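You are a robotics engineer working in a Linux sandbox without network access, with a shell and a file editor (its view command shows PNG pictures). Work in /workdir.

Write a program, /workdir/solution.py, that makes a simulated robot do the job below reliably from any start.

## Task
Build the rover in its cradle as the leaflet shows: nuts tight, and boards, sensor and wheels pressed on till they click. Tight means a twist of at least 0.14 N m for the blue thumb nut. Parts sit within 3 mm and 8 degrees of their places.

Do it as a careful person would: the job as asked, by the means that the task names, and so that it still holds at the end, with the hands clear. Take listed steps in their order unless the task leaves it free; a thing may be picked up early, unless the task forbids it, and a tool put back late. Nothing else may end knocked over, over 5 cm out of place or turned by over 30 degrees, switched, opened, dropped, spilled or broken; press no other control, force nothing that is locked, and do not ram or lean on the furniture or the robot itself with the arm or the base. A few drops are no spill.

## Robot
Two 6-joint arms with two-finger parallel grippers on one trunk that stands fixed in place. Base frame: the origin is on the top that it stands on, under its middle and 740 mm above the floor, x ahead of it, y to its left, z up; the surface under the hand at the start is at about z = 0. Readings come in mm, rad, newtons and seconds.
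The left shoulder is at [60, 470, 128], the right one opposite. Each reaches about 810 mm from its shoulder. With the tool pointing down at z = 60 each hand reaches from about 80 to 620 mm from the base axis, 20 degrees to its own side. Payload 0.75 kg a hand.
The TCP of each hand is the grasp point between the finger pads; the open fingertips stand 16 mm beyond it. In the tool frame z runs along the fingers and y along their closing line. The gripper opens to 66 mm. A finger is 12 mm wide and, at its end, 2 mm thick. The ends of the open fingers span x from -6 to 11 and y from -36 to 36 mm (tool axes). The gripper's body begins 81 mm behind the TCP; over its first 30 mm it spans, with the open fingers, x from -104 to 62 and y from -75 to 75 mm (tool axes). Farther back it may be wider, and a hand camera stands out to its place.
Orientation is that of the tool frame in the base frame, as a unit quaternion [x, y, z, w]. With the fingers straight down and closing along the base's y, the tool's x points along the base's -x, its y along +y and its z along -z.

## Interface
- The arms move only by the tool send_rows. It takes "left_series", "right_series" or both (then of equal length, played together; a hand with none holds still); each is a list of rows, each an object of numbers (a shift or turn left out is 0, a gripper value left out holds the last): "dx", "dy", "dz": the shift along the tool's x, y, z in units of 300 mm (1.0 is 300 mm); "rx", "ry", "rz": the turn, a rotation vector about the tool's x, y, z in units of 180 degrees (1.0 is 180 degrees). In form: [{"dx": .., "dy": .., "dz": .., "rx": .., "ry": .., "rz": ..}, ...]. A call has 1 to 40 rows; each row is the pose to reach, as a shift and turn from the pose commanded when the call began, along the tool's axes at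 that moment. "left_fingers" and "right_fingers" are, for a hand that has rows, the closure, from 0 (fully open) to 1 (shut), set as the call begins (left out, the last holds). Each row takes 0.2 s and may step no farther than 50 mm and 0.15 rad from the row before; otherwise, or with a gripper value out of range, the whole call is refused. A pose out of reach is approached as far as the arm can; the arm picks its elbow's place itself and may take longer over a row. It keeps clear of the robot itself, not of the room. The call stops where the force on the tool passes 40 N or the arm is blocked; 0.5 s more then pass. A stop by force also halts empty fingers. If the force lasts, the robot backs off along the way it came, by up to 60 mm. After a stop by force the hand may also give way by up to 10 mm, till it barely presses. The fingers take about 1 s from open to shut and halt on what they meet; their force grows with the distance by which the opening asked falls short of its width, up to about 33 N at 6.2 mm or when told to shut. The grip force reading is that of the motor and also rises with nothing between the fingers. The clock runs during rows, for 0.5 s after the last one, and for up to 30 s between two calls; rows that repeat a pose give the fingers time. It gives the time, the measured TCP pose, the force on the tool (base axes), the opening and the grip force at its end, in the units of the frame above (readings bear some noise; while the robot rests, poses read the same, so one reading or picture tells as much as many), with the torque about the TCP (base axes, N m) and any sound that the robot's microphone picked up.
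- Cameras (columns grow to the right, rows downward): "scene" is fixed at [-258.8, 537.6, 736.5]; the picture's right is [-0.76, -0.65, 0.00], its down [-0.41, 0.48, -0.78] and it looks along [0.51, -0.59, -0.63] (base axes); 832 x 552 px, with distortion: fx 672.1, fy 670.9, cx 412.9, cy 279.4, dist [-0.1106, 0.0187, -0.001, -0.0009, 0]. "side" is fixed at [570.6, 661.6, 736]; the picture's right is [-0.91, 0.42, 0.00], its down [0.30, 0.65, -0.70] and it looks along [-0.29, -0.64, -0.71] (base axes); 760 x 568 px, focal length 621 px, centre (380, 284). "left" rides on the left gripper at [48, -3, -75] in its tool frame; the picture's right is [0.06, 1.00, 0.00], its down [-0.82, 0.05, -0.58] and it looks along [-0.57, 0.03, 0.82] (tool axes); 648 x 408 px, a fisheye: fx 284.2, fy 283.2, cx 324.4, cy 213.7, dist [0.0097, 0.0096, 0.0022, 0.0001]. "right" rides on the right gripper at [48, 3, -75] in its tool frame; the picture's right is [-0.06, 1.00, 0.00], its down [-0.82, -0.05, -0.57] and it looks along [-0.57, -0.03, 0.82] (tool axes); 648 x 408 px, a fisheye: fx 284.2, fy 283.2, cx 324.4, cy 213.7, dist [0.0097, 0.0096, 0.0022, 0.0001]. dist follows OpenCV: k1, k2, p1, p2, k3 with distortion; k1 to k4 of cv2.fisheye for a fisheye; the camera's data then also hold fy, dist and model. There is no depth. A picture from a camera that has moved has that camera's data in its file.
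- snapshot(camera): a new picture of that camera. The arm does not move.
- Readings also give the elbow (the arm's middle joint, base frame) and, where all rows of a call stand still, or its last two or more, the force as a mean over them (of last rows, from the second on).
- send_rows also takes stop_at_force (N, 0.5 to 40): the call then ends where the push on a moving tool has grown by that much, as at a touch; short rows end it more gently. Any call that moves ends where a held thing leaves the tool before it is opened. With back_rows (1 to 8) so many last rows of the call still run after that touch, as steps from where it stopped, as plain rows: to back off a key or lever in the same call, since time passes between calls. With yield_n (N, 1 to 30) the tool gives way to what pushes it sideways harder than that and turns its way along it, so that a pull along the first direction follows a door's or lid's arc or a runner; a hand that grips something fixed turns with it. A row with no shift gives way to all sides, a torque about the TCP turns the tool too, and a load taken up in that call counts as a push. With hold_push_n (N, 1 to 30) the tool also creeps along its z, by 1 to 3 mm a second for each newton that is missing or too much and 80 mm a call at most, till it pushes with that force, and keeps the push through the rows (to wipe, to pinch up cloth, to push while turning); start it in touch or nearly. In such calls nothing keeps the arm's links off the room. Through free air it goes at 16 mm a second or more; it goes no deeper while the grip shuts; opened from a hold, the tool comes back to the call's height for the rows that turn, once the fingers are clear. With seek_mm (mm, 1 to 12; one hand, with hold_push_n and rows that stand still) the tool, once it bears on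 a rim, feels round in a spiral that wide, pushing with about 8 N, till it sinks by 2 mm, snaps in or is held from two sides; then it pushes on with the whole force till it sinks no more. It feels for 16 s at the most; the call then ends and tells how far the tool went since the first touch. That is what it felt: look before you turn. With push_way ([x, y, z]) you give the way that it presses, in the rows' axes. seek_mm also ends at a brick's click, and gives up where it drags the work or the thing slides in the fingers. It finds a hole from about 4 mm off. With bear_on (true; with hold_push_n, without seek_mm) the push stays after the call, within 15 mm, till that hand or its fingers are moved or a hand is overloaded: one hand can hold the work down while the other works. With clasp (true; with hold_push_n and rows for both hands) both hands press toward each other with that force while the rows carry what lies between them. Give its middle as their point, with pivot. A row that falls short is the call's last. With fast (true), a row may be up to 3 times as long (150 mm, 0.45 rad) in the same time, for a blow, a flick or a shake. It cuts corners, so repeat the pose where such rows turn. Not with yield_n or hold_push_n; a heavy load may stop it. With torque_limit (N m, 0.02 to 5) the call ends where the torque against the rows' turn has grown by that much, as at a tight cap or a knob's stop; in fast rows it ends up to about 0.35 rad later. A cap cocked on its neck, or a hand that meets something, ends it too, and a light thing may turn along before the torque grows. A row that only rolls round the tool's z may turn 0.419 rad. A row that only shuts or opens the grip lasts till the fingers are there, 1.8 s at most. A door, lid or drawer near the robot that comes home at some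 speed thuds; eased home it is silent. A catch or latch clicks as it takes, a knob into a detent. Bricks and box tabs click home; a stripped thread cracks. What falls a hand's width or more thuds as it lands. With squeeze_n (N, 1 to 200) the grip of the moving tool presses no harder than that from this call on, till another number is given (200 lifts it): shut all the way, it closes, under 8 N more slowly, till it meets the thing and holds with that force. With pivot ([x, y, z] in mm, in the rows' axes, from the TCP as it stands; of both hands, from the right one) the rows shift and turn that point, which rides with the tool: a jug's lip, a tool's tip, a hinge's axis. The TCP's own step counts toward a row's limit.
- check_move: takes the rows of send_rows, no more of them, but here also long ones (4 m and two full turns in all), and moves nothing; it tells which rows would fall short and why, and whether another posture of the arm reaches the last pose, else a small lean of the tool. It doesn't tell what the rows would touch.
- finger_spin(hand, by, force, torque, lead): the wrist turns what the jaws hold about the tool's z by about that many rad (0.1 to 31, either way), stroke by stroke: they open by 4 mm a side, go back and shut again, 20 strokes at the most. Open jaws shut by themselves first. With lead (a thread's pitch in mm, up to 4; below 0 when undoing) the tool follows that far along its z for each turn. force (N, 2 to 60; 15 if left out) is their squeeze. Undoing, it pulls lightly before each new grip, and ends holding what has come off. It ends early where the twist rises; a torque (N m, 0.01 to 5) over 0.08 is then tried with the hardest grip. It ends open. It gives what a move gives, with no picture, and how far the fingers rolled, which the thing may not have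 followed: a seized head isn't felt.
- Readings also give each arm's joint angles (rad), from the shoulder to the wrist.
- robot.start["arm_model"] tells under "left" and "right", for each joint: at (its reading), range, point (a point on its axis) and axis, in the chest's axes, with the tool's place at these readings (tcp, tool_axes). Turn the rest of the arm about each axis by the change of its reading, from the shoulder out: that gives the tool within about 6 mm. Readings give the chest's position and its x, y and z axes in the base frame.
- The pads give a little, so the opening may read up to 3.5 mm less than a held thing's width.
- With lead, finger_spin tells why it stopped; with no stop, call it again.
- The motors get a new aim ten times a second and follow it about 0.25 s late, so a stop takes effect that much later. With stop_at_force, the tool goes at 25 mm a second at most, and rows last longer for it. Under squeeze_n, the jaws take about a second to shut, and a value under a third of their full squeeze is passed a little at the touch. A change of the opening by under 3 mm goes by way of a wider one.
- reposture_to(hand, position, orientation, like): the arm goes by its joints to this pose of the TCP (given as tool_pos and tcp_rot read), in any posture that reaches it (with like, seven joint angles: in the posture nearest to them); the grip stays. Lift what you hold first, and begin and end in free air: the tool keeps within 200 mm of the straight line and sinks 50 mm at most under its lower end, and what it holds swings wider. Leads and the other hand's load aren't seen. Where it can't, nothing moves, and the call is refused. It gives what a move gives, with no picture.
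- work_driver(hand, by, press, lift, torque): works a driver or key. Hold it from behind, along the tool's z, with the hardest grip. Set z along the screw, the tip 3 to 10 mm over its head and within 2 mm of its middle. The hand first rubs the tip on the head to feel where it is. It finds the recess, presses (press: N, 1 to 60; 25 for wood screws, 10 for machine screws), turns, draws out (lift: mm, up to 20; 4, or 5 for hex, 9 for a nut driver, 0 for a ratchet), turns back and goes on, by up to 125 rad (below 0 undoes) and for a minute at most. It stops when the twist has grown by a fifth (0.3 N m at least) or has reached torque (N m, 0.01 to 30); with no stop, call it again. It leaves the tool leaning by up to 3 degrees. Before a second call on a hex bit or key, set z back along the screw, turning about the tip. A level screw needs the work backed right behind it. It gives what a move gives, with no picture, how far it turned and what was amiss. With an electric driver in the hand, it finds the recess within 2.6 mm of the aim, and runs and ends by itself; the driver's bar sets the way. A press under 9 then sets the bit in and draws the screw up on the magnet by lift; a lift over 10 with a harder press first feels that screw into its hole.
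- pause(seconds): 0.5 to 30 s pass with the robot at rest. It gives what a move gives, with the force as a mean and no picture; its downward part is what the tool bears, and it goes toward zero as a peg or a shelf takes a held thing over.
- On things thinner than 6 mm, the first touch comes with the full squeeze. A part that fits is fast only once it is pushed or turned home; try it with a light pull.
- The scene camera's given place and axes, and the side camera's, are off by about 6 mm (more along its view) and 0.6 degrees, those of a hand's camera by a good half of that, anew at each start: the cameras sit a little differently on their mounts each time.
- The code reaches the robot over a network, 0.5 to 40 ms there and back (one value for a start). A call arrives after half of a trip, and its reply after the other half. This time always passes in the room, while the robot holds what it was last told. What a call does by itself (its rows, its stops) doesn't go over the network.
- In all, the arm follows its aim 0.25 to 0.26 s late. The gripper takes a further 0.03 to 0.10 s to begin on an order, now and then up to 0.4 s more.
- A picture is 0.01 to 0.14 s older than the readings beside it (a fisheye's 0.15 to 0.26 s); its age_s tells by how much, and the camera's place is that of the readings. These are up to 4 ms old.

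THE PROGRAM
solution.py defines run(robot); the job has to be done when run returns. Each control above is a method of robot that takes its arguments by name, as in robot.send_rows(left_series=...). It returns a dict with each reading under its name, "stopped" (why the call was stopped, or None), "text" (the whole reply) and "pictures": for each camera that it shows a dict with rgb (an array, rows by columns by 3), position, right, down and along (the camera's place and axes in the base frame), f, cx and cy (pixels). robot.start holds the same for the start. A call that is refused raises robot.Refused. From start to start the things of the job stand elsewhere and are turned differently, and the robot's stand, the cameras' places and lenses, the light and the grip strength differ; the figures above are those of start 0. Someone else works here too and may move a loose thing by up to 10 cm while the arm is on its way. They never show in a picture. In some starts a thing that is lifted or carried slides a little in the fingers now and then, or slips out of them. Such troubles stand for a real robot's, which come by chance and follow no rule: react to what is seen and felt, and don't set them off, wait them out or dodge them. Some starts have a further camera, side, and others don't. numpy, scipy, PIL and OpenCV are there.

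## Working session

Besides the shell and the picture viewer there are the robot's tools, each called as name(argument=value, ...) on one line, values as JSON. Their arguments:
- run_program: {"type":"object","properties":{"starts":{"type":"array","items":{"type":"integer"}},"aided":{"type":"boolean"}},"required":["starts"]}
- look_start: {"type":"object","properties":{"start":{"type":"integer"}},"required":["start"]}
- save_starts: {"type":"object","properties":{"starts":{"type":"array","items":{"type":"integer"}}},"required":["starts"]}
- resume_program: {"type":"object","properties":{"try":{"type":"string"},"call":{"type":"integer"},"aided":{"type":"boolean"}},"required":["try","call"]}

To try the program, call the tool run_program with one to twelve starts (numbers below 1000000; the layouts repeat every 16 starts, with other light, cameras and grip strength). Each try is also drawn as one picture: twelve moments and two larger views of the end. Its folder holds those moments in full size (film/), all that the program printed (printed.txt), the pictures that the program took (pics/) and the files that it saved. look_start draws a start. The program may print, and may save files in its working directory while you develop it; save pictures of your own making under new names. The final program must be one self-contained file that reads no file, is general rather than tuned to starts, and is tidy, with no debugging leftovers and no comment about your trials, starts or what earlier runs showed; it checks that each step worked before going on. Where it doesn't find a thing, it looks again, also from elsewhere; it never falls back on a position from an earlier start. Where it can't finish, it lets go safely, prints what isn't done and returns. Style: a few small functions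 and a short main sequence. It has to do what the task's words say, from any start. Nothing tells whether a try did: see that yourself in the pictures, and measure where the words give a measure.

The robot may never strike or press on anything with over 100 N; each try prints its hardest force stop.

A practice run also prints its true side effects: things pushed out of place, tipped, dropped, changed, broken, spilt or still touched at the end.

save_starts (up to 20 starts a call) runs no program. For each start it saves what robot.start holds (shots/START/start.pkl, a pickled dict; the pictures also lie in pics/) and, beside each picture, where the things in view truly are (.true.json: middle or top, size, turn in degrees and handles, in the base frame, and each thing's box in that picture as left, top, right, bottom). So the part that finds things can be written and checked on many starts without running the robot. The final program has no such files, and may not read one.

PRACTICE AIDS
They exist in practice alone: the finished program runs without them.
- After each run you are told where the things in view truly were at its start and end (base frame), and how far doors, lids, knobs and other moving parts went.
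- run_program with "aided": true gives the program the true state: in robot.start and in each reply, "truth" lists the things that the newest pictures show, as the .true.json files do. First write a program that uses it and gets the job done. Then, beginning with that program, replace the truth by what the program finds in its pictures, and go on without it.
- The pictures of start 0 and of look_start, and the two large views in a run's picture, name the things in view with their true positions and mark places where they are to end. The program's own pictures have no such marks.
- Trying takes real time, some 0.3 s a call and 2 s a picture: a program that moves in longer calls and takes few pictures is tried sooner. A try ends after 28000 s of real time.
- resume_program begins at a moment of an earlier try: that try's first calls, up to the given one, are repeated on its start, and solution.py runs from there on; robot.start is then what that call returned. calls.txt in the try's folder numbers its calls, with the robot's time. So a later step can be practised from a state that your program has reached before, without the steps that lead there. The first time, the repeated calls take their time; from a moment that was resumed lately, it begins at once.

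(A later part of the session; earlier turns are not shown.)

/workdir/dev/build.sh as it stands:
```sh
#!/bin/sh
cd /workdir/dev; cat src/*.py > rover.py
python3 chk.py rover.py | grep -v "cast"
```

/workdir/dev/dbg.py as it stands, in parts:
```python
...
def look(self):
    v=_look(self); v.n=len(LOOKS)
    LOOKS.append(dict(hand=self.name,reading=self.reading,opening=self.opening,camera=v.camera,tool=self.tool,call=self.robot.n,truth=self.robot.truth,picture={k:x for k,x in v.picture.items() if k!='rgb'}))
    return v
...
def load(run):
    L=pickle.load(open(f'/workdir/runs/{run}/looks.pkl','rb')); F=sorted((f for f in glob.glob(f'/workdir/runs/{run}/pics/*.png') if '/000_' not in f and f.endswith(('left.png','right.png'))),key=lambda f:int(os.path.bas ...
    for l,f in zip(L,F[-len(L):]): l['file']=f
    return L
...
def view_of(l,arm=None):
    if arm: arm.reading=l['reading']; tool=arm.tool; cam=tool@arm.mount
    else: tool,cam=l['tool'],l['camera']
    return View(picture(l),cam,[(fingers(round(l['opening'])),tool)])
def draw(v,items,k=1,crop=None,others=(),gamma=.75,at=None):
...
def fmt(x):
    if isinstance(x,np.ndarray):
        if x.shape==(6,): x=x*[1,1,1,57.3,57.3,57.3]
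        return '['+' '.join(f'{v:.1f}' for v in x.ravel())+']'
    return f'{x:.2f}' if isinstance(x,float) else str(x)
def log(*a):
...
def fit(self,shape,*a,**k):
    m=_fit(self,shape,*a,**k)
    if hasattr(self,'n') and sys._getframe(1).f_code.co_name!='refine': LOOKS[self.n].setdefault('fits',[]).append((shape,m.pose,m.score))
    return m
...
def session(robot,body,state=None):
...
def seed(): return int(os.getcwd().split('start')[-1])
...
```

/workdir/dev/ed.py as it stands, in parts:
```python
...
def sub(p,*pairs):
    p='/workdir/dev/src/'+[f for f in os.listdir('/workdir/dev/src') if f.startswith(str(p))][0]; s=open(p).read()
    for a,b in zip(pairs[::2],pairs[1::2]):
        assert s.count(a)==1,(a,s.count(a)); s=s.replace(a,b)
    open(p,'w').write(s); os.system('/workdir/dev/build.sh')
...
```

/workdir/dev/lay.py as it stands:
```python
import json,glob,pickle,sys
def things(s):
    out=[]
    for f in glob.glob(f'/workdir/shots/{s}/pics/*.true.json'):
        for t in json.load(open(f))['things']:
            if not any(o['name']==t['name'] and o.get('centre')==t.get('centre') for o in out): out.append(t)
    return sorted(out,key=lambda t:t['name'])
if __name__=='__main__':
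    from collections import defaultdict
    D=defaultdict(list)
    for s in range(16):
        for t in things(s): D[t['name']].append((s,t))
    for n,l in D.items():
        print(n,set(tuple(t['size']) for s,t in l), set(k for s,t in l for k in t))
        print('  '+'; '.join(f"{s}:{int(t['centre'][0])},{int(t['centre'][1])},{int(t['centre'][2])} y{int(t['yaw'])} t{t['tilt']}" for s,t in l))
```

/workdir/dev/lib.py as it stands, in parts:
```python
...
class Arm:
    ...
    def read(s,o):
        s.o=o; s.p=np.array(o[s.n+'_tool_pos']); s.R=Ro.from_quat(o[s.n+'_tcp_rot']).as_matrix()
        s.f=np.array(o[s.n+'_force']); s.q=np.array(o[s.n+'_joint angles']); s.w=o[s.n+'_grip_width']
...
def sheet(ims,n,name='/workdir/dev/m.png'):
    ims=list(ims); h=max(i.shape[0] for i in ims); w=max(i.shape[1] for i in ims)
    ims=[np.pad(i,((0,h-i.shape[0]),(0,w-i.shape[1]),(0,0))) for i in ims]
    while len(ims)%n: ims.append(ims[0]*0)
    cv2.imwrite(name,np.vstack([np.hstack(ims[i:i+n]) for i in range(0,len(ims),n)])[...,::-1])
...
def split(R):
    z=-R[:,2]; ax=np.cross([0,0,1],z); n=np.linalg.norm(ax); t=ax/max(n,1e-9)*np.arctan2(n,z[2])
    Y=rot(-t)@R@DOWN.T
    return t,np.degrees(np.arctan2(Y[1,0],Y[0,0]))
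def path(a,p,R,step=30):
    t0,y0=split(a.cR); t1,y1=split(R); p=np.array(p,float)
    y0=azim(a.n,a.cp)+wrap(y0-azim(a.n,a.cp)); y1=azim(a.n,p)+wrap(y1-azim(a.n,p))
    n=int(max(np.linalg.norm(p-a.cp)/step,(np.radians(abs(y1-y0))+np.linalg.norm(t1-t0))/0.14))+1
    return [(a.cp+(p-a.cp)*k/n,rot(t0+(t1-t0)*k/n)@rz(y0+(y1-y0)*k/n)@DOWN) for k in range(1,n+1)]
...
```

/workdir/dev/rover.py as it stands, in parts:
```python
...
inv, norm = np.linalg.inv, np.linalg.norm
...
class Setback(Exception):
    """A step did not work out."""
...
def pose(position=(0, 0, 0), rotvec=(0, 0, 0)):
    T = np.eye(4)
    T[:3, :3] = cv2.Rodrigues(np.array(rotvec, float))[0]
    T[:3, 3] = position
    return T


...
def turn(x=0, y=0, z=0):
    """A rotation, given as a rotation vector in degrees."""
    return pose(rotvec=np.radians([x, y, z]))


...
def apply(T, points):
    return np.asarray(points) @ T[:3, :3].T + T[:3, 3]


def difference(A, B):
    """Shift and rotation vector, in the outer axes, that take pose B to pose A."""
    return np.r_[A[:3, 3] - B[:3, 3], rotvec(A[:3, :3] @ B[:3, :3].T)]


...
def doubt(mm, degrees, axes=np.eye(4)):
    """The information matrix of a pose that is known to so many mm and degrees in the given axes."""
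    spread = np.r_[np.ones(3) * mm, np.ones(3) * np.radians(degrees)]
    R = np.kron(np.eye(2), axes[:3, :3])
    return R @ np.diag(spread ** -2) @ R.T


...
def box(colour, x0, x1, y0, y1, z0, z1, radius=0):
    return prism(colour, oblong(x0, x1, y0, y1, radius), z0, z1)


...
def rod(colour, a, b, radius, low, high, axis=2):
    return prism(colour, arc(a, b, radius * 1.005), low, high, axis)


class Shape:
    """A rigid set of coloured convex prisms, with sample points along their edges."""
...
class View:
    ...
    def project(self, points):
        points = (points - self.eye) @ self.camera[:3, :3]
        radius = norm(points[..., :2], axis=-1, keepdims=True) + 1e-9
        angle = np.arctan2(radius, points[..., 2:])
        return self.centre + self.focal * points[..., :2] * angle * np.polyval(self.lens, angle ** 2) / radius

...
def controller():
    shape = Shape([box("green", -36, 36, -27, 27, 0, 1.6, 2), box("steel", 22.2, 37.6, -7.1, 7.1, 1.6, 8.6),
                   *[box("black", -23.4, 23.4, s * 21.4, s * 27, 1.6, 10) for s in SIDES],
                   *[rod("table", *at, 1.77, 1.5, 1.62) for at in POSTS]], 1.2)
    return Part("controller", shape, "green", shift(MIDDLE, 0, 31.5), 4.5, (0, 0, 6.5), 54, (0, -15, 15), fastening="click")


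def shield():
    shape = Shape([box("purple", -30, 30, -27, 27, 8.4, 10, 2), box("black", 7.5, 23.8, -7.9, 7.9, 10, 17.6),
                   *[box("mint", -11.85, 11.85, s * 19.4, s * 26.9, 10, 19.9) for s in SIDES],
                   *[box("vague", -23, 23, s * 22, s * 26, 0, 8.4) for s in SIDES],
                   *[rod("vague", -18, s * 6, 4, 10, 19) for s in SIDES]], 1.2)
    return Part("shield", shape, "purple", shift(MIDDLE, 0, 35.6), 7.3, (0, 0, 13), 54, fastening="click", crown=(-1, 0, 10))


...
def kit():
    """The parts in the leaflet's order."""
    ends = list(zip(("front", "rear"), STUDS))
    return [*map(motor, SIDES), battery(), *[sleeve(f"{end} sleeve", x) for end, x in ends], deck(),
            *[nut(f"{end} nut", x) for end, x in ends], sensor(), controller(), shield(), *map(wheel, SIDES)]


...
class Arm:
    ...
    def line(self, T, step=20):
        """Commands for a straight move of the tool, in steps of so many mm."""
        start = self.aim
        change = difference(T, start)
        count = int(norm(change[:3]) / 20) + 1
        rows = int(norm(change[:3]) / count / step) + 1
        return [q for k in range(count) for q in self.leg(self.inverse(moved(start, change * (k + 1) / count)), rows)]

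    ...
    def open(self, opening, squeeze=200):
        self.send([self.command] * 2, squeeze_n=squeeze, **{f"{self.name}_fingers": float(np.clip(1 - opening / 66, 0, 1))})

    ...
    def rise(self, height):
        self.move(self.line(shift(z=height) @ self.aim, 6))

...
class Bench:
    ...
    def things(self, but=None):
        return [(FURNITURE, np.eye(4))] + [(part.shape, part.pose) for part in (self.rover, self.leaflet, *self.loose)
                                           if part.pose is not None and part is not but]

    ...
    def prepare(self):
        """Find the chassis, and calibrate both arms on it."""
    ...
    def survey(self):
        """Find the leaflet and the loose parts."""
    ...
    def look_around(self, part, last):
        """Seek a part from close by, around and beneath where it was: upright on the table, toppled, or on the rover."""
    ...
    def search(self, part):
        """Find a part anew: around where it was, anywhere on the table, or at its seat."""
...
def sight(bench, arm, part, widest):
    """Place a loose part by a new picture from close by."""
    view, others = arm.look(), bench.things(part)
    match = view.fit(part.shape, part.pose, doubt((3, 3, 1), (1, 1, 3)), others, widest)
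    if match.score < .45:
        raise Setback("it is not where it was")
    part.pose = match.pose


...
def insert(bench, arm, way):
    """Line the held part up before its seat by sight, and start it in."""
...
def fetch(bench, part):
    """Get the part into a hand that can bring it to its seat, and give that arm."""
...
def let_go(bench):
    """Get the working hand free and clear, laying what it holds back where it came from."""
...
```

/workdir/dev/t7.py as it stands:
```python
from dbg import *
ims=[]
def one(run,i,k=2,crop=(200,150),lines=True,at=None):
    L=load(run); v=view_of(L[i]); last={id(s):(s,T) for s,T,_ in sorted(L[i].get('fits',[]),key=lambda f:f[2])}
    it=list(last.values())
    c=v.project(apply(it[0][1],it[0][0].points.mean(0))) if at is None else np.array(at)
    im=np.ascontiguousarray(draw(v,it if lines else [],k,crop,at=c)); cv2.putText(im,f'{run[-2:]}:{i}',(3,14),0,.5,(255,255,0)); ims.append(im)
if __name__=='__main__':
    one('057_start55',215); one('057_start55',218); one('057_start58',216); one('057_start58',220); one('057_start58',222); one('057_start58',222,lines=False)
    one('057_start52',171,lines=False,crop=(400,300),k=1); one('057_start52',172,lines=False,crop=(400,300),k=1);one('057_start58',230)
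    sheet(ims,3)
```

View /workdir/dev/m.png

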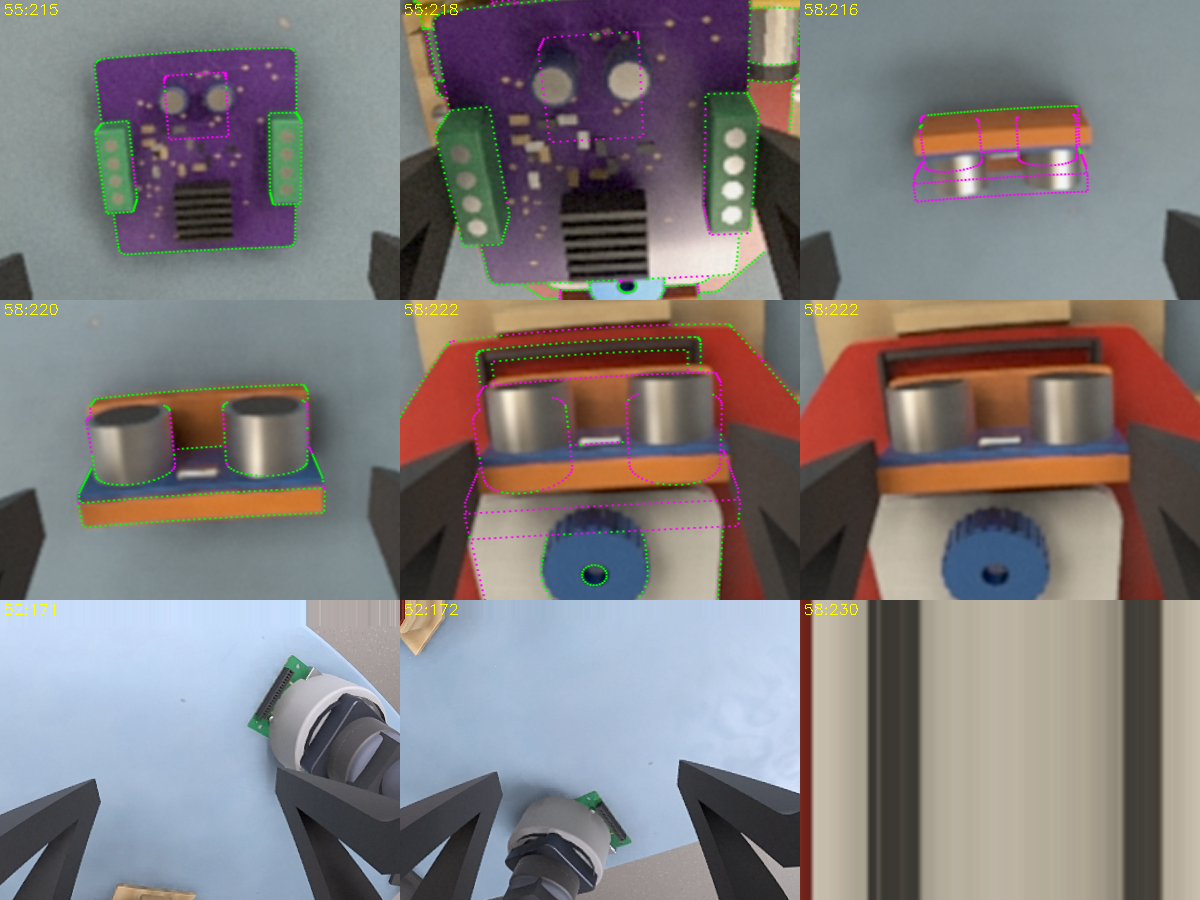

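```bash
cd /workdir/dev; cat > t8.py <<'E'
from dbg import *
import collections
K={len(p.shape.points):p for p in kit() if len(p.turns)==1}
R=collections.defaultdict(list)
for d in sorted(glob.glob('/workdir/runs/05[57]_start*')):
    run=os.path.basename(d); L=load(run)
    txt=open(d+'/log.txt').read()
    import re
    for m in re.finditer(r'^\d+/(\d+) (left motor|right motor|deck|sensor|controller|shield) (left|right)',txt,re.M):
        l=L[int(m[1])+1]; sh,T,sc=l['fits'][0]; v=view_of(l)
        r=v.fit(sh,T@turn(z=180),doubt((3,3,1),(1,1,3)),(),16)
        R[m[2].split()[-1]].append((round(sc,2),round(r.score,2),run[-2:]))
for k,x in R.items():
    print(k,len(x),'score',np.percentile([a[0] for a in x],[10,50]),'rev',np.percentile([a[1] for a in x],[50,90]),[tuple(map(str,a)) for a in sorted(x,key=lambda a:a[0]-a[1])[:5]])
E
python3 t8.py
```

```text
motor 50 score [0.93 0.97] rev [0.31 0.42] [('0.0', '0.03', '35'), ('0.93', '0.45', '63'), ('0.95', '0.44', '37'), ('0.98', '0.46', '55'), ('0.94', '0.42', '61')]
deck 35 score [0.91 0.95] rev [0.66 0.69] [('0.93', '0.71', '64'), ('0.94', '0.71', '32'), ('0.92', '0.68', '37'), ('0.95', '0.71', '48'), ('0.9', '0.66', '49')]
sensor 26 score [0.77 0.83] rev [0.26 0.39] [('0.18', '0.79', '58'), ('0.77', '0.36', '41'), ('0.77', '0.35', '57'), ('0.64', '0.22', '58'), ('0.82', '0.39', '42')]
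controller 23 score [0.77 0.84] rev [0.78 0.85] [('0.84', '0.8', '43'), ('0.83', '0.79', '49'), ('0.82', '0.78', '59'), ('0.81', '0.77', '55'), ('0.81', '0.77', '58')]
shield 24 score [0.74 0.9 ] rev [0.75 0.79] [('0.8', '0.94', '55'), ('0.59', '0.47', '58'), ('0.85', '0.73', '63'), ('0.89', '0.76', '35'), ('0.9', '0.77', '37')]
```

```bash
cd /workdir/dev; cat > t9.py <<'E'
from t7 import *
import re
for name in ('controller','shield'):
  for run in ('057_start34','057_start59','057_start63','055_start43'):
    m=re.search(r'^\d+/(\d+) '+name+' (left|right)',open(f'/workdir/runs/{run}/log.txt').read(),re.M)
    one(run,int(m[1])+1,k=2.4,crop=(140,140))
sheet(ims,4)
E
python3 t9.py
```

```text
(no output)
```

View /workdir/dev/m.png

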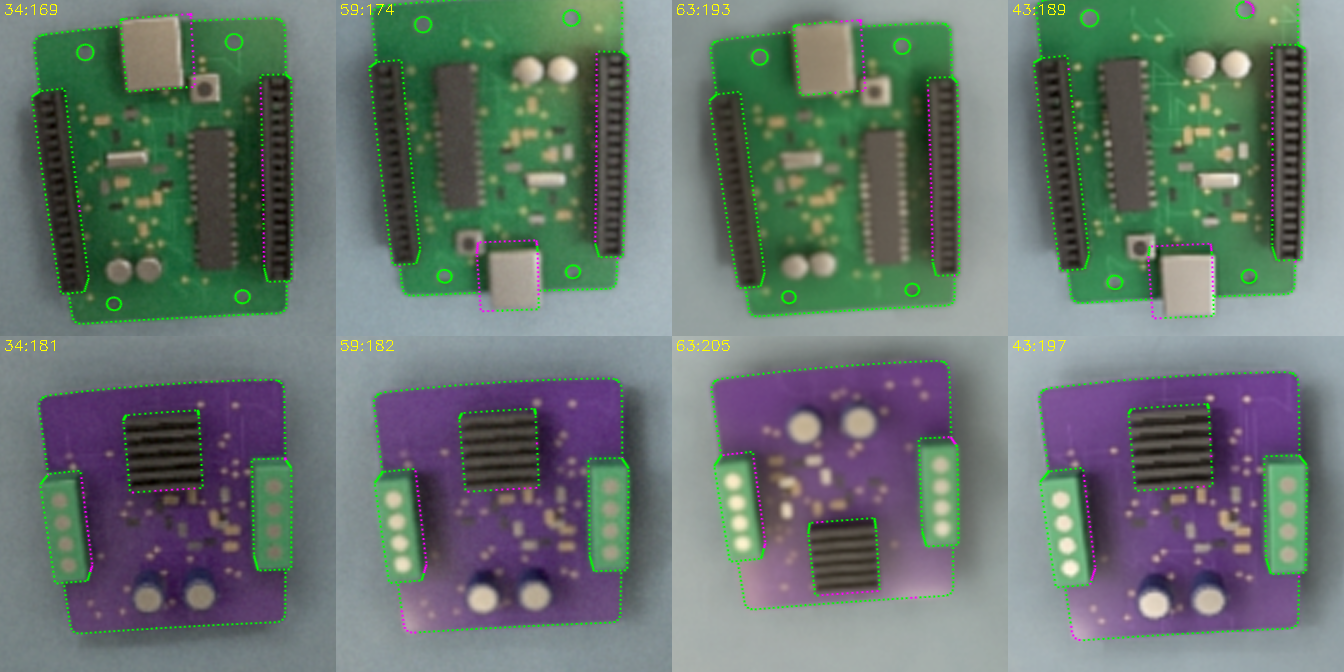

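```bash
cd /workdir/dev; cat > t9.py <<'E'
from t7 import *
import re
for name,zs in (('controller',(5,8.6)),('shield',(17,19))):
  V=[]
  for d in sorted(glob.glob('/workdir/runs/05[57]_start*')):
    run=os.path.basename(d)
    if run=='057_start55': continue
    m=re.search(r'^\d+/(\d+) '+name+' (left|right)',open(d+'/log.txt').read(),re.M)
    if not m: continue
    L=load(run)
    for k in (1,2):
        l=L[int(m[1])+k]; sh,T,sc=l['fits'][0]
        if sc>.75: V.append((view_of(l),T))
  for z in zs:
    y,x=np.mgrid[30:-30:-.125,-40:40:.125]; P=np.stack([x,y,0*x+z],-1)
    im=np.mean([cv2.remap(v.rgb,np.float32(v.project(apply(T,P))),None,1) for v,T in V],0).astype('uint8')
    for g in range(-40,41,10): cv2.line(im,((g+40)*8,0),((g+40)*8,8),(255,255,0)); cv2.line(im,(0,(30-g)*8),(8,(30-g)*8),(255,255,0))
    ims.append(im)
sheet(ims,2)
E
python3 t9.py
```

```text
(no output)
```

View /workdir/dev/m.png

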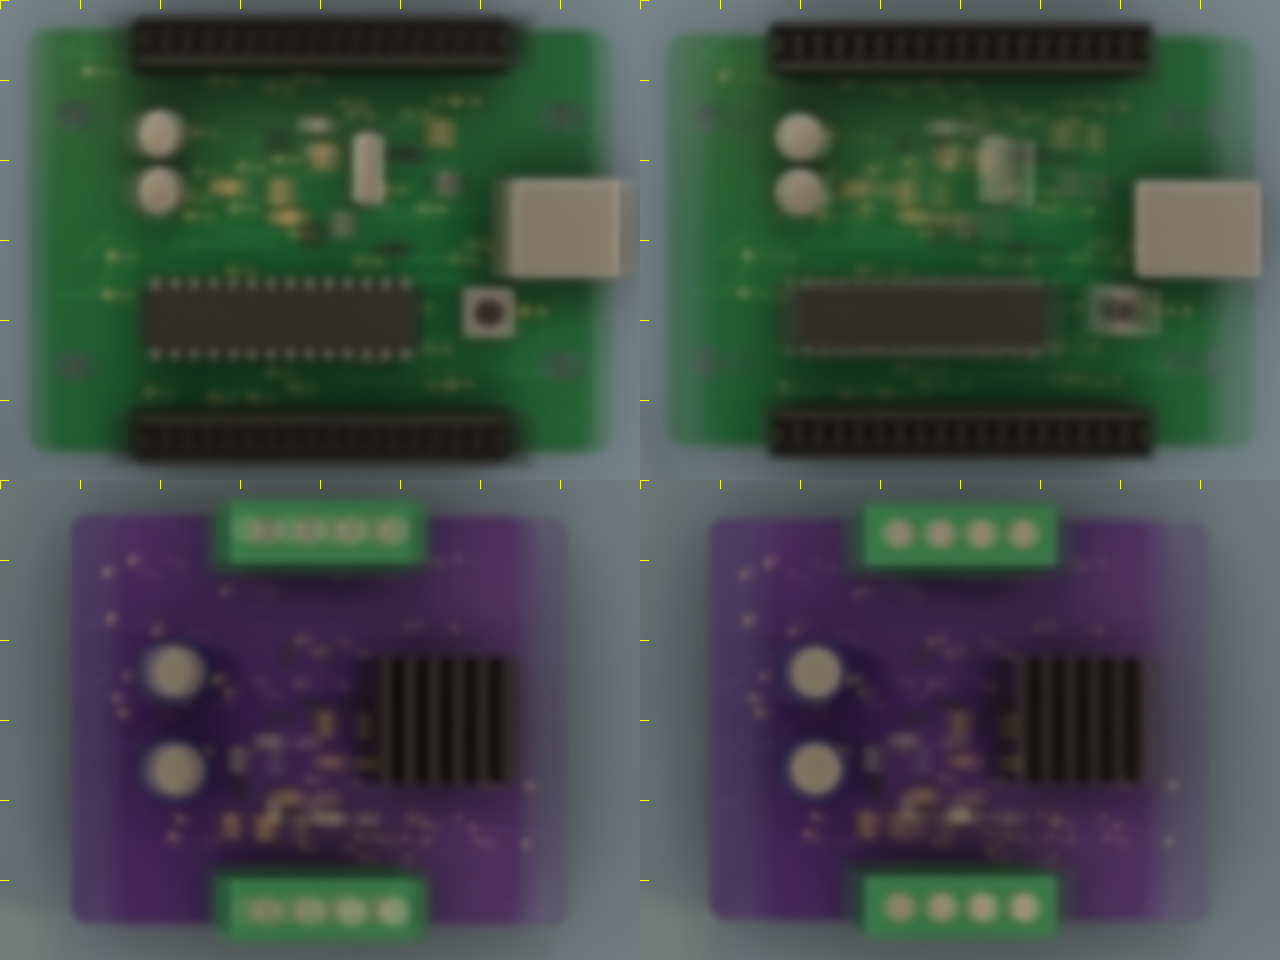

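```bash
cd /workdir/dev; cat ed.py; python3 - <<'E'
from ed import *
sub(3,'''box("steel", 22.2, 37.6, -7.1, 7.1, 1.6, 8.6),
''','''box("steel", 22.1, 37.5, -4.6, 7.4, 1.6, 8.6),
                   box("black", -22, 12.1, -13.8, -5.7, 1.6, 5.6), *[rod("steel", -20, y, 3, 1.6, 7) for y in (6, 13)],
''','''                   *[rod("vague", -18, s * 6, 4, 10, 19) for s in SIDES]], 1.2)''','''                   *[rod("purple", -18, s * 6, 4, 10, 19) for s in SIDES],
                   *[rod("steel", -18, s * 6, 3.2, 19, 19.1) for s in SIDES]], 1.2)''')
E
sed -i "s/sh,T,sc=l\['fits'\]\[0\]; v=view_of(l)/sh,T,sc=l['fits'][0]; v=view_of(l); P=[p for p in KIT if p.name==m[2]][0]; sh=P.shape; f=v.fit(sh,T,doubt((3,3,1),(1,1,3)),(),16); sc=f.score/; s/^R=coll/KIT=kit(); R=coll/; s/run\[-2:\]))/round(v.likeness(P,f.pose,()).score,2),round(v.likeness(P,r.pose,()).score,2),run[-2:]))/" t8.py; python3 t8.py
```

```text
import os
def sub(p,*pairs):
    p='/workdir/dev/src/'+[f for f in os.listdir('/workdir/dev/src') if f.startswith(str(p))][0]; s=open(p).read()
    for a,b in zip(pairs[::2],pairs[1::2]):
        assert s.count(a)==1,(a,s.count(a)); s=s.replace(a,b)
    open(p,'w').write(s); os.system('/workdir/dev/build.sh')
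def between(p,a,b,new):
    p='/workdir/dev/src/'+[f for f in os.listdir('/workdir/dev/src') if f.startswith(str(p))][0]; s=open(p).read()
    i=s.index(a); j=s.index(b,i+1) if b else len(s)
    open(p,'w').write(s[:i]+new+s[j:]); os.system('/workdir/dev/build.sh')
motor 50 score [0.93 0.97] rev [0.31 0.42] [('0.0', '0.03', '-0.06', '0.14', '35'), ('0.93', '0.45', '0.95', '0.46', '63'), ('0.95', '0.44', '0.93', '0.46', '37'), ('0.98', '0.46', '0.96', '0.46', '55'), ('0.89', '0.35', '0.92', '0.36', '67')]
deck 35 score [0.88 0.95] rev [0.66 0.69] [('0.84', '0.65', '-0.13', '0.12', '54'), ('0.86', '0.66', '-0.12', '0.13', '48'), ('0.81', '0.61', '-0.13', '-0.04', '56'), ('0.93', '0.71', '0.78', '0.64', '64'), ('0.94', '0.71', '0.78', '0.64', '32')]
sensor 26 score [0.77 0.83] rev [0.26 0.39] [('0.21', '0.79', '0.16', '0.88', '58'), ('0.77', '0.36', '0.8', '0.15', '41'), ('0.77', '0.35', '0.8', '0.15', '57'), ('0.82', '0.39', '0.87', '0.2', '56'), ('0.65', '0.22', '0.91', '0.24', '58')]
controller 23 score [0.74 0.79] rev [0.64 0.7 ] [('0.78', '0.65', '0.8', '0.49', '43'), ('0.74', '0.6', '0.8', '0.49', '35'), ('0.79', '0.65', '0.75', '0.47', '37'), ('0.77', '0.63', '0.83', '0.53', '55'), ('0.78', '0.64', '0.79', '0.47', '59')]
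shield 24 score [0.73 0.91] rev [0.69 0.72] [('0.73', '0.95', '0.75', '0.9', '55'), ('0.9', '0.71', '0.89', '0.74', '35'), ('0.84', '0.64', '0.84', '0.72', '54'), ('0.74', '0.54', '0.71', '0.63', '61'), ('0.64', '0.44', '0.66', '0.56', '42')]
```

```bash
cd /workdir/dev; cat > t9.py <<'E'
from t7 import *
import re
for name,P in (('controller',controller()),('shield',shield())):
  for run,k in (('057_start34',1),('057_start59',1),('057_start63',6),('055_start43',6)):
    m=re.search(r'^\d+/(\d+) '+name+' (left|right)',open(f'/workdir/runs/{run}/log.txt').read(),re.M)
    l=load(run)[int(m[1])+k]; v=view_of(l); sh,T,sc=l['fits'][0]
    f=v.fit(P.shape,T,doubt((3,3,1),(1,1,3)),(),16); print(sc,f.score,fmt(difference(f.pose,T)))
    ims.append(draw(v,[(P.shape,f.pose)],2 if k==1 else 1,(160,160) if k==1 else (320,320)))
sheet(ims,4)
E
python3 t9.py
```

```text
0.8956158663883089 0.8363338788870703 [-0.0 0.0 -0.0 0.0 -0.2 -0.1]
0.81875 0.7810457516339869 [-0.0 -0.0 0.1 0.0 -0.2 -0.0]
0.5570776255707762 0.49220103986135183 [-0.1 -0.0 -0.3 0.2 0.3 -0.2]
0.7096774193548387 0.700507614213198 [0.1 -0.0 -0.5 -0.1 -0.6 -0.0]
0.9027777777777778 0.9142156862745098 [-0.0 -0.0 0.0 -0.0 0.0 -0.0]
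0.875 0.8946078431372549 [-0.0 0.0 0.0 0.0 0.0 -0.0]
0.9122807017543859 0.8512820512820513 [0.5 -0.0 -0.8 -0.0 -0.7 -0.0]
0.8370786516853933 0.7426470588235294 [-0.0 -0.0 -0.1 -0.0 -0.3 0.0]
```

View /workdir/dev/m.png

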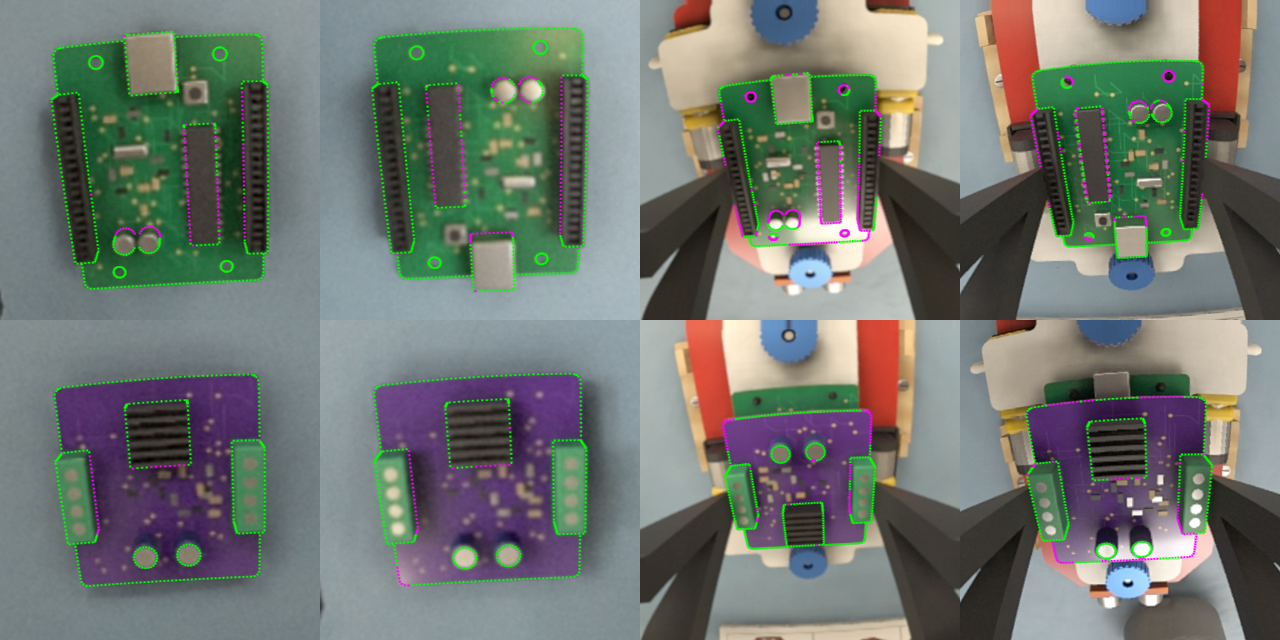

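```bash
cd /workdir/dev; cat > t9.py <<'E'
from t7 import *
import re
base=[box("green", -36, 36, -27, 27, 0, 1.6, 2), box("steel", 22.1, 37.5, -4.6, 7.4, 1.6, 8.6),
  *[box("black", -23.4, 23.4, s * 21.4, s * 27, 1.6, 10) for s in SIDES],*[rod("table", *at, 1.77, 1.5, 1.62) for at in POSTS]]
chip=[box("black", -22, 12.1, -13.8, -5.7, 1.6, 5.6)]
V=dict(usb=base,chip=base+chip,caps=base+chip+[rod("steel", -20, y, 3, 1.6, 7) for y in (6, 13)],
  vague=base+chip+[box("vague", -21, 11, -15, -4.5, 1.6, 5)],
  tops=base+chip+[box("vague", -21, 11, -15, -4.5, 1.6, 5)]+[rod("steel", -20, y, 2.9, 6.9, 7) for y in (6, 13)],
  tops2=base+[rod("steel", -20, y, 2.9, 6.9, 7) for y in (6, 13)],
  tops3=base+[rod("steel", -20, y, 2.8, 7.5, 7.6) for y in (6, 13)])
V={k:Shape(x,1.2) for k,x in V.items()}
R={k:[] for k in V}
for d in sorted(glob.glob('/workdir/runs/05[57]_start*')):
    run=os.path.basename(d); txt=open(d+'/log.txt').read()
    m=re.search(r'^\d+/(\d+) controller (left|right)',txt,re.M)
    if not m: continue
    h=re.search(r'^\d+/(\d+) miss',txt[m.start():],re.M)
    if not h: continue
    L=load(run); l=L[int(m[1])+1]; v=view_of(l); sh,T,sc=l['fits'][0]
    l2=L[int(h[1])+1]; v2=view_of(l2); _,T2,s2=l2['fits'][0]; ro=l2['fits'][1][:2]
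    for k,s in V.items():
        f,r=(v.fit(s,T@turn(z=a),doubt((3,3,1),(1,1,3)),(),16) for a in (0,180))
        g=v2.fit(s,T2,doubt((1.5, .7, 1), (1, 2, 1), l2['tool']),[ro])
        R[k].append([f.score,f.score-r.score,g.score,g.score-s2,*(difference(inv(T2)@g.pose,np.eye(4))*[1,1,1,57,57,57])])
for k,x in R.items(): x=np.array(x); print(k,'min',x[:,:3].min(0),'mean',x.mean(0),'sd',x[:,4:].std(0))
E
python3 t9.py
```

```text
usb min [0.72 0.07 0.55] mean [ 0.88  0.11  0.74  0.04  0.   -0.   -0.02  0.05  0.03 -0.02] sd [0.01 0.01 0.05 0.08 0.07 0.03]
chip min [0.68 0.1  0.47] mean [ 0.81  0.13  0.67 -0.03  0.    0.   -0.03  0.04  0.02 -0.02] sd [0.01 0.01 0.05 0.09 0.08 0.03]
caps min [0.68 0.13 0.46] mean [ 0.79  0.16  0.66 -0.03  0.01 -0.01 -0.09  0.06 -0.04 -0.  ] sd [0.02 0.02 0.05 0.07 0.13 0.04]
vague min [0.73 0.11 0.53] mean [ 0.88  0.14  0.73  0.04  0.   -0.   -0.03  0.05  0.03 -0.02] sd [0.01 0.01 0.04 0.08 0.07 0.03]
tops min [0.75 0.17 0.54] mean [ 0.89  0.19  0.75  0.06 -0.01 -0.02 -0.08  0.1  -0.12  0.02] sd [0.03 0.02 0.04 0.07 0.15 0.06]
tops2 min [0.75 0.13 0.56] mean [ 0.89  0.16  0.76  0.07 -0.01 -0.02 -0.07  0.1  -0.12  0.02] sd [0.04 0.02 0.04 0.07 0.15 0.06]
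tops3 min [0.75 0.14 0.57] mean [ 0.89  0.17  0.74  0.05 -0.01 -0.03 -0.1   0.11 -0.11  0.03] sd [0.06 0.02 0.06 0.09 0.17 0.05]
```

```bash
cd /workdir/dev; python3 - <<'E'
from ed import *
sub(3,'''                   box("black", -22, 12.1, -13.8, -5.7, 1.6, 5.6), *[rod("steel", -20, y, 3, 1.6, 7) for y in (6, 13)],
''','''                   box("black", -22, 12.1, -13.8, -5.7, 1.6, 5.6), box("vague", -21, 11, -15, -4.5, 1.6, 5),
                   *[rod("steel", -20, y, 2.9, 6.9, 7) for y in (6, 13)],
''')
sub(7,'''    """Place a loose part by a new picture from close by."""
    view, others = arm.look(), bench.things(part)
    match = view.fit(part.shape, part.pose, doubt((3, 3, 1), (1, 1, 3)), others, widest)
''','''    """Place a loose part by a new picture from close by."""
    view, others, prior = arm.look(), bench.things(part), doubt((3, 3, 1), (1, 1, 3))
    match, reverse = (view.fit(part.shape, part.pose @ turn(z=yaw), prior, others, widest) for yaw in (0, 180))
    if len(part.turns) == 1 and reverse.score > max(match.score + .05, .45):
        part.pose = reverse.pose
        raise Setback("it lies the other way round")
''')
E
cd ..; cat > solution.py <<'E'
import sys; sys.path.insert(0,'/workdir/dev')
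from dbg import *
def run(robot):
    def body(b):
        b.prepare(); b.survey(); log('SAVE'); rng=np.random.default_rng(seed())
        for p in list(b.loose):
            if p.name=='deck': continue
            try:
                if p.pose is None: b.search(p)
                arm=fetch(b,p); h=rng.uniform(0,80); arm.rise(h); arm.open(arm.opening+4); arm.open(66); arm.open(0)
                let_go(b); was=p.pose[:3,3].copy(); b.look_around(p,p.pose)
                key=p.name.split()[-1]; t=min((t for t in b.robot.truth if key in t['name'] and (key!='motor' or 'gear' in t['name'])),key=lambda t:norm(np.array(t['centre'][:2])-was[:2]),default=None)
                log('DROPPED',p.name,was,t and (t['centre'],t['tilt']),'est',p.pose is not None and apply(p.pose,p.shape.points.mean(0)),p.pose is not None and p.pose[2,:3])
                log('SAVE')
            except Setback as e: print('failed',p.name,e); let_go(b)
    session(robot,body)
E
```

```text
(no output)
```

run_program(starts=[1,2,5,7,9,15], aided=true)

```text
start 1: the program ran to its end; ended at 718 s after 349 calls; force stops 0; side effects: none; picture: runs/058_start1/film.png
truly, at the start (base frame, mm): gear motor middle [172.0, 85.0, 11.0], turned -145.0 degrees; spacer sleeve middle [196.0, -79.0, 11.0], turned -45.0 degrees; gear motor middle [157.0, -192.0, 11.0], turned 9.0 degrees; spacer sleeve middle [483.0, 79.0, 11.0], turned -44.0 degrees; battery pack middle [91.0, 8.0, 9.0], turned 155.0 degrees; rover deck middle [382.0, 359.0, 10.0], turned -126.0 degrees; rover wheel middle [390.0, 185.0, 27.0], turned 0.0 degrees; blue thumb nut middle [580.0, -146.0, 7.0], turned -177.0 degrees; rover wheel middle [390.0, -205.0, 27.0], turned 0.0 degrees; blue thumb nut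 middle [416.0, 89.0, 7.0], turned -123.0 degrees; rover controller board middle [183.0, -296.0, 5.0], turned 17.0 degrees; motor shield middle [400.0, -117.0, 10.0], turned -163.0 degrees; distance sensor middle [459.0, 165.0, 14.0], turned 106.0 degrees; rover chassis middle [339.0, -10.0, 45.0], turned -90.0 degrees; rover leaflet middle [656.0, 113.0, 133.0], turned -90.0 degrees
truly, at the end (base frame, mm): gear motor middle [206.0, 40.0, 16.0], turned -24.0 degrees; spacer sleeve middle [246.0, 31.0, 17.0], turned 12.0 degrees; gear motor middle [155.0, -184.0, 11.0], turned 5.0 degrees; spacer sleeve middle [479.0, 83.0, 11.0], turned -43.0 degrees; battery pack middle [97.0, 22.0, 9.0], turned 155.0 degrees; rover deck middle [382.0, 359.0, 10.0], turned -126.0 degrees; rover wheel middle [532.0, 141.0, 10.0], turned 152.0 degrees; blue thumb nut middle [471.0, -162.0, 7.0], turned 5.0 degrees; rover wheel middle [408.0, -244.0, 14.0], turned 110.0 degrees; blue thumb nut middle [472.0, 48.0, 7.0], turned -126.0 degrees; rover controller board middle [179.0, -290.0, 5.0], turned 18.0 degrees; motor shield middle [400.0, -117.0, 10.0], turned -163.0 degrees; distance sensor middle [459.0, 165.0, 14.0], turned 111.0 degrees; rover chassis middle [339.0, -10.0, 45.0], turned -90.0 degrees; rover leaflet middle [656.0, 113.0, 133.0], turned -90.0 degrees

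start 2: the program ran to its end; ended at 698 s after 345 calls; force stops 0; side effects: none; picture: runs/058_start2/film.png
truly, at the start (base frame, mm): gear motor middle [227.0, 213.0, 11.0], turned 166.0 degrees; spacer sleeve middle [190.0, -80.0, 11.0], turned 69.0 degrees; gear motor middle [97.0, -38.0, 11.0], turned 24.0 degrees; spacer sleeve middle [57.0, 114.0, 11.0], turned 89.0 degrees; battery pack middle [232.0, 344.0, 9.0], turned 87.0 degrees; rover deck middle [427.0, 375.0, 15.0], turned -12.0 degrees; rover wheel middle [340.0, 235.0, 27.0], turned 0.0 degrees; blue thumb nut middle [124.0, -257.0, 7.0], turned 73.0 degrees; rover wheel middle [340.0, -155.0, 27.0], turned 0.0 degrees; blue thumb nut middle [416.0, -154.0, 7.0], turned 26.0 degrees; rover controller board middle [180.0, -169.0, 5.0], turned 160.0 degrees; motor shield middle [373.0, -301.0, 10.0], turned 95.0 degrees; distance sensor middle [400.0, -63.0, 14.0], turned -59.0 degrees; rover chassis middle [288.0, 40.0, 45.0], turned -90.0 degrees; rover leaflet middle [606.0, 46.0, 133.0], turned -89.0 degrees
truly, at the end (base frame, mm): gear motor middle [228.0, 213.0, 11.0], turned 165.0 degrees; spacer sleeve middle [216.0, -131.0, 6.0], turned 149.0 degrees; gear motor middle [105.0, -35.0, 11.0], turned 25.0 degrees; spacer sleeve middle [57.0, 115.0, 11.0], turned 106.0 degrees; battery pack middle [230.0, 344.0, 9.0], turned 87.0 degrees; rover deck middle [427.0, 375.0, 15.0], turned -12.0 degrees; rover wheel middle [340.0, 273.0, 14.0], turned 79.0 degrees; blue thumb nut middle [121.0, -266.0, 7.0], turned 70.0 degrees; rover wheel middle [478.0, -165.0, 28.0], turned -5.0 degrees; blue thumb nut middle [417.0, -154.0, 7.0], turned 25.0 degrees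; rover controller board middle [179.0, -171.0, 5.0], turned 160.0 degrees; motor shield middle [378.0, -302.0, 10.0], turned 94.0 degrees; distance sensor middle [400.0, -62.0, 14.0], turned -59.0 degrees; rover chassis middle [288.0, 40.0, 45.0], turned -90.0 degrees; rover leaflet middle [606.0, 46.0, 133.0], turned -89.0 degrees

start 5: the program ran to its end; ended at 698 s after 350 calls; force stops 0; side effects: none; picture: runs/058_start5/film.png
truly, at the start (base frame, mm): gear motor middle [170.0, 76.0, 11.0], turned 165.0 degrees; spacer sleeve middle [94.0, -123.0, 11.0], turned 23.0 degrees; gear motor middle [245.0, -281.0, 11.0], turned -32.0 degrees; spacer sleeve middle [310.0, 114.0, 11.0], turned -32.0 degrees; battery pack middle [454.0, 54.0, 9.0], turned -179.0 degrees; rover deck middle [403.0, 287.0, 16.0], turned 66.0 degrees; rover wheel middle [390.0, 135.0, 27.0], turned 0.0 degrees; blue thumb nut middle [482.0, -210.0, 7.0], turned -50.0 degrees; rover wheel middle [390.0, -255.0, 27.0], turned 0.0 degrees; blue thumb nut middle [438.0, -149.0, 7.0], turned -79.0 degrees; rover controller board middle [243.0, -433.0, 5.0], turned 45.0 degrees; motor shield middle [275.0, -192.0, 10.0], turned -87.0 degrees; distance sensor middle [379.0, -405.0, 14.0], turned 28.0 degrees; rover chassis middle [339.0, -60.0, 45.0], turned -90.0 degrees; rover leaflet middle [657.0, 73.0, 133.0], turned -90.0 degrees
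truly, at the end (base frame, mm): gear motor middle [279.0, 212.0, 11.0], turned 114.0 degrees; spacer sleeve middle [93.0, -125.0, 11.0], turned 34.0 degrees; gear motor middle [244.0, -282.0, 11.0], turned -31.0 degrees; spacer sleeve middle [228.0, 135.0, 11.0], turned -45.0 degrees; battery pack middle [453.0, 60.0, 9.0], turned 180.0 degrees; rover deck middle [403.0, 287.0, 16.0], turned 66.0 degrees; rover wheel middle [395.0, 87.0, 10.0], turned -81.0 degrees; blue thumb nut middle [460.0, -230.0, 7.0], turned -47.0 degrees; rover wheel middle [348.0, -721.0, 28.0], turned -108.0 degrees; blue thumb nut middle [334.0, -168.0, 11.0], turned -113.0 degrees; rover controller board middle [245.0, -437.0, 5.0], turned 44.0 degrees; motor shield middle [284.0, -195.0, 10.0], turned -80.0 degrees; distance sensor middle [379.0, -406.0, 14.0], turned 27.0 degrees; rover chassis middle [339.0, -60.0, 45.0], turned -90.0 degrees; rover leaflet middle [657.0, 73.0, 133.0], turned -90.0 degrees

start 7: the program ran to its end; ended at 692 s after 337 calls; force stops 0; side effects: none; picture: runs/058_start7/film.png
truly, at the start (base frame, mm): gear motor middle [155.0, 204.0, 11.0], turned 145.0 degrees; spacer sleeve middle [448.0, -151.0, 11.0], turned -23.0 degrees; gear motor middle [171.0, -225.0, 11.0], turned 26.0 degrees; spacer sleeve middle [267.0, 116.0, 11.0], turned -162.0 degrees; battery pack middle [184.0, -132.0, 9.0], turned 158.0 degrees; rover deck middle [330.0, 371.0, 13.0], turned -36.0 degrees; rover wheel middle [340.0, 185.0, 27.0], turned 0.0 degrees; blue thumb nut middle [165.0, 64.0, 7.0], turned -28.0 degrees; rover wheel middle [340.0, -205.0, 27.0], turned 0.0 degrees; blue thumb nut middle [273.0, -147.0, 7.0], turned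 -144.0 degrees; rover controller board middle [-11.0, -283.0, 5.0], turned 25.0 degrees; motor shield middle [348.0, -345.0, 10.0], turned -42.0 degrees; distance sensor middle [436.0, 29.0, 14.0], turned 148.0 degrees; rover chassis middle [289.0, -10.0, 45.0], turned -90.0 degrees; rover leaflet middle [585.0, -53.0, 133.0], turned -93.0 degrees
truly, at the end (base frame, mm): gear motor middle [36.0, 74.0, 16.0], turned -155.0 degrees; spacer sleeve middle [452.0, -229.0, 6.0], turned 3.0 degrees; gear motor middle [178.0, -222.0, 11.0], turned 16.0 degrees; spacer sleeve middle [241.0, 371.0, 11.0], turned -179.0 degrees; battery pack middle [111.0, -101.0, 9.0], turned 158.0 degrees; rover deck middle [330.0, 371.0, 13.0], turned -36.0 degrees; rover wheel middle [340.0, 185.0, 28.0], turned 0.0 degrees; blue thumb nut middle [165.0, 64.0, 7.0], turned -30.0 degrees; rover wheel middle [437.0, -711.0, 28.0], turned 92.0 degrees; blue thumb nut middle [153.0, -86.0, 11.0], turned 130.0 degrees; rover controller board middle [-10.0, -285.0, 5.0], turned 25.0 degrees; motor shield middle [349.0, -346.0, 10.0], turned -30.0 degrees; distance sensor middle [439.0, 35.0, 14.0], turned 150.0 degrees; rover chassis middle [289.0, -10.0, 45.0], turned -90.0 degrees; rover leaflet middle [585.0, -53.0, 133.0], turned -93.0 degrees

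start 9: the program ran to its end; ended at 716 s after 352 calls; force stops 0; side effects: none; picture: runs/058_start9/film.png
truly, at the start (base frame, mm): gear motor middle [199.0, 142.0, 11.0], turned 146.0 degrees; spacer sleeve middle [501.0, -16.0, 11.0], turned 154.0 degrees; gear motor middle [258.0, -139.0, 11.0], turned 34.0 degrees; spacer sleeve middle [296.0, 317.0, 11.0], turned 36.0 degrees; battery pack middle [97.0, -24.0, 9.0], turned -7.0 degrees; rover deck middle [469.0, 296.0, 16.0], turned -19.0 degrees; rover wheel middle [390.0, 185.0, 27.0], turned 0.0 degrees; blue thumb nut middle [285.0, -222.0, 7.0], turned 109.0 degrees; rover wheel middle [390.0, -205.0, 27.0], turned 0.0 degrees; blue thumb nut middle [345.0, 126.0, 7.0], turned -65.0 degrees; rover controller board middle [304.0, -418.0, 5.0], turned 142.0 degrees; motor shield middle [351.0, -289.0, 10.0], turned -22.0 degrees; distance sensor middle [503.0, -210.0, 14.0], turned 129.0 degrees; rover chassis middle [339.0, -10.0, 45.0], turned -90.0 degrees; rover leaflet middle [641.0, -13.0, 133.0], turned -90.0 degrees
truly, at the end (base frame, mm): gear motor middle [175.0, 95.0, 11.0], turned 105.0 degrees; spacer sleeve middle [535.0, -59.0, 6.0], turned 14.0 degrees; gear motor middle [278.0, -177.0, 11.0], turned -143.0 degrees; spacer sleeve middle [290.0, 322.0, 11.0], turned 69.0 degrees; battery pack middle [96.0, -33.0, 9.0], turned -7.0 degrees; rover deck middle [469.0, 296.0, 16.0], turned -19.0 degrees; rover wheel middle [377.0, 216.0, 15.0], turned 119.0 degrees; blue thumb nut middle [268.0, -240.0, 7.0], turned 20.0 degrees; rover wheel middle [389.0, -250.0, 12.0], turned 77.0 degrees; blue thumb nut middle [345.0, 126.0, 7.0], turned -67.0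 degrees; rover controller board middle [304.0, -419.0, 5.0], turned 142.0 degrees; motor shield middle [350.0, -294.0, 10.0], turned -26.0 degrees; distance sensor middle [359.0, -348.0, 9.0], turned -24.0 degrees; rover chassis middle [339.0, -10.0, 45.0], turned -90.0 degrees; rover leaflet middle [641.0, -13.0, 133.0], turned -90.0 degrees

start 15: the program ran to its end; ended at 686 s after 347 calls; force stops 0; side effects: rv wheel0 on the floor; rv wheel1 on the floor; picture: runs/058_start15/film.png
truly, at the start (base frame, mm): gear motor middle [106.0, 37.0, 11.0], turned -154.0 degrees; spacer sleeve middle [243.0, 72.0, 11.0], turned 37.0 degrees; gear motor middle [156.0, -156.0, 11.0], turned 9.0 degrees; spacer sleeve middle [342.0, 46.0, 11.0], turned -82.0 degrees; battery pack middle [453.0, -17.0, 9.0], turned 153.0 degrees; rover deck middle [246.0, 236.0, 14.0], turned 104.0 degrees; rover wheel middle [340.0, 135.0, 27.0], turned 0.0 degrees; blue thumb nut middle [155.0, -348.0, 7.0], turned 139.0 degrees; rover wheel middle [340.0, -255.0, 27.0], turned 0.0 degrees; blue thumb nut middle [499.0, -343.0, 7.0], turned 169.0 degrees; rover controller board middle [243.0, -277.0, 5.0], turned -139.0 degrees; motor shield middle [309.0, -461.0, 10.0], turned 179.0 degrees; distance sensor middle [413.0, -297.0, 14.0], turned 121.0 degrees; rover chassis middle [289.0, -60.0, 45.0], turned -90.0 degrees; rover leaflet middle [615.0, 34.0, 133.0], turned -91.0 degrees
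truly, at the end (base frame, mm): gear motor middle [101.0, 57.0, 11.0], turned 179.0 degrees; spacer sleeve middle [235.0, 69.0, 11.0], turned 40.0 degrees; gear motor middle [109.0, 8.0, 16.0], turned -56.0 degrees; spacer sleeve middle [334.0, 47.0, 6.0], turned -73.0 degrees; battery pack middle [437.0, -16.0, 9.0], turned 144.0 degrees; rover deck middle [246.0, 236.0, 14.0], turned 104.0 degrees; rover wheel middle [-1985.0, 2105.0, -712.0], turned -65.0 degrees; blue thumb nut middle [153.0, -342.0, 7.0], turned 143.0 degrees; rover wheel middle [-1493.0, -562.0, -712.0], turned -143.0 degrees; blue thumb nut middle [498.0, -344.0, 7.0], turned 169.0 degrees; rover controller board middle [241.0, -278.0, 5.0], turned -143.0 degrees; motor shield middle [308.0, -460.0, 10.0], turned -179.0 degrees; distance sensor middle [332.0, -345.0, 14.0], turned 118.0 degrees; rover chassis middle [289.0, -60.0, 45.0], turned -90.0 degrees; rover leaflet middle [615.0, 34.0, 133.0], turned -91.0 degrees
```

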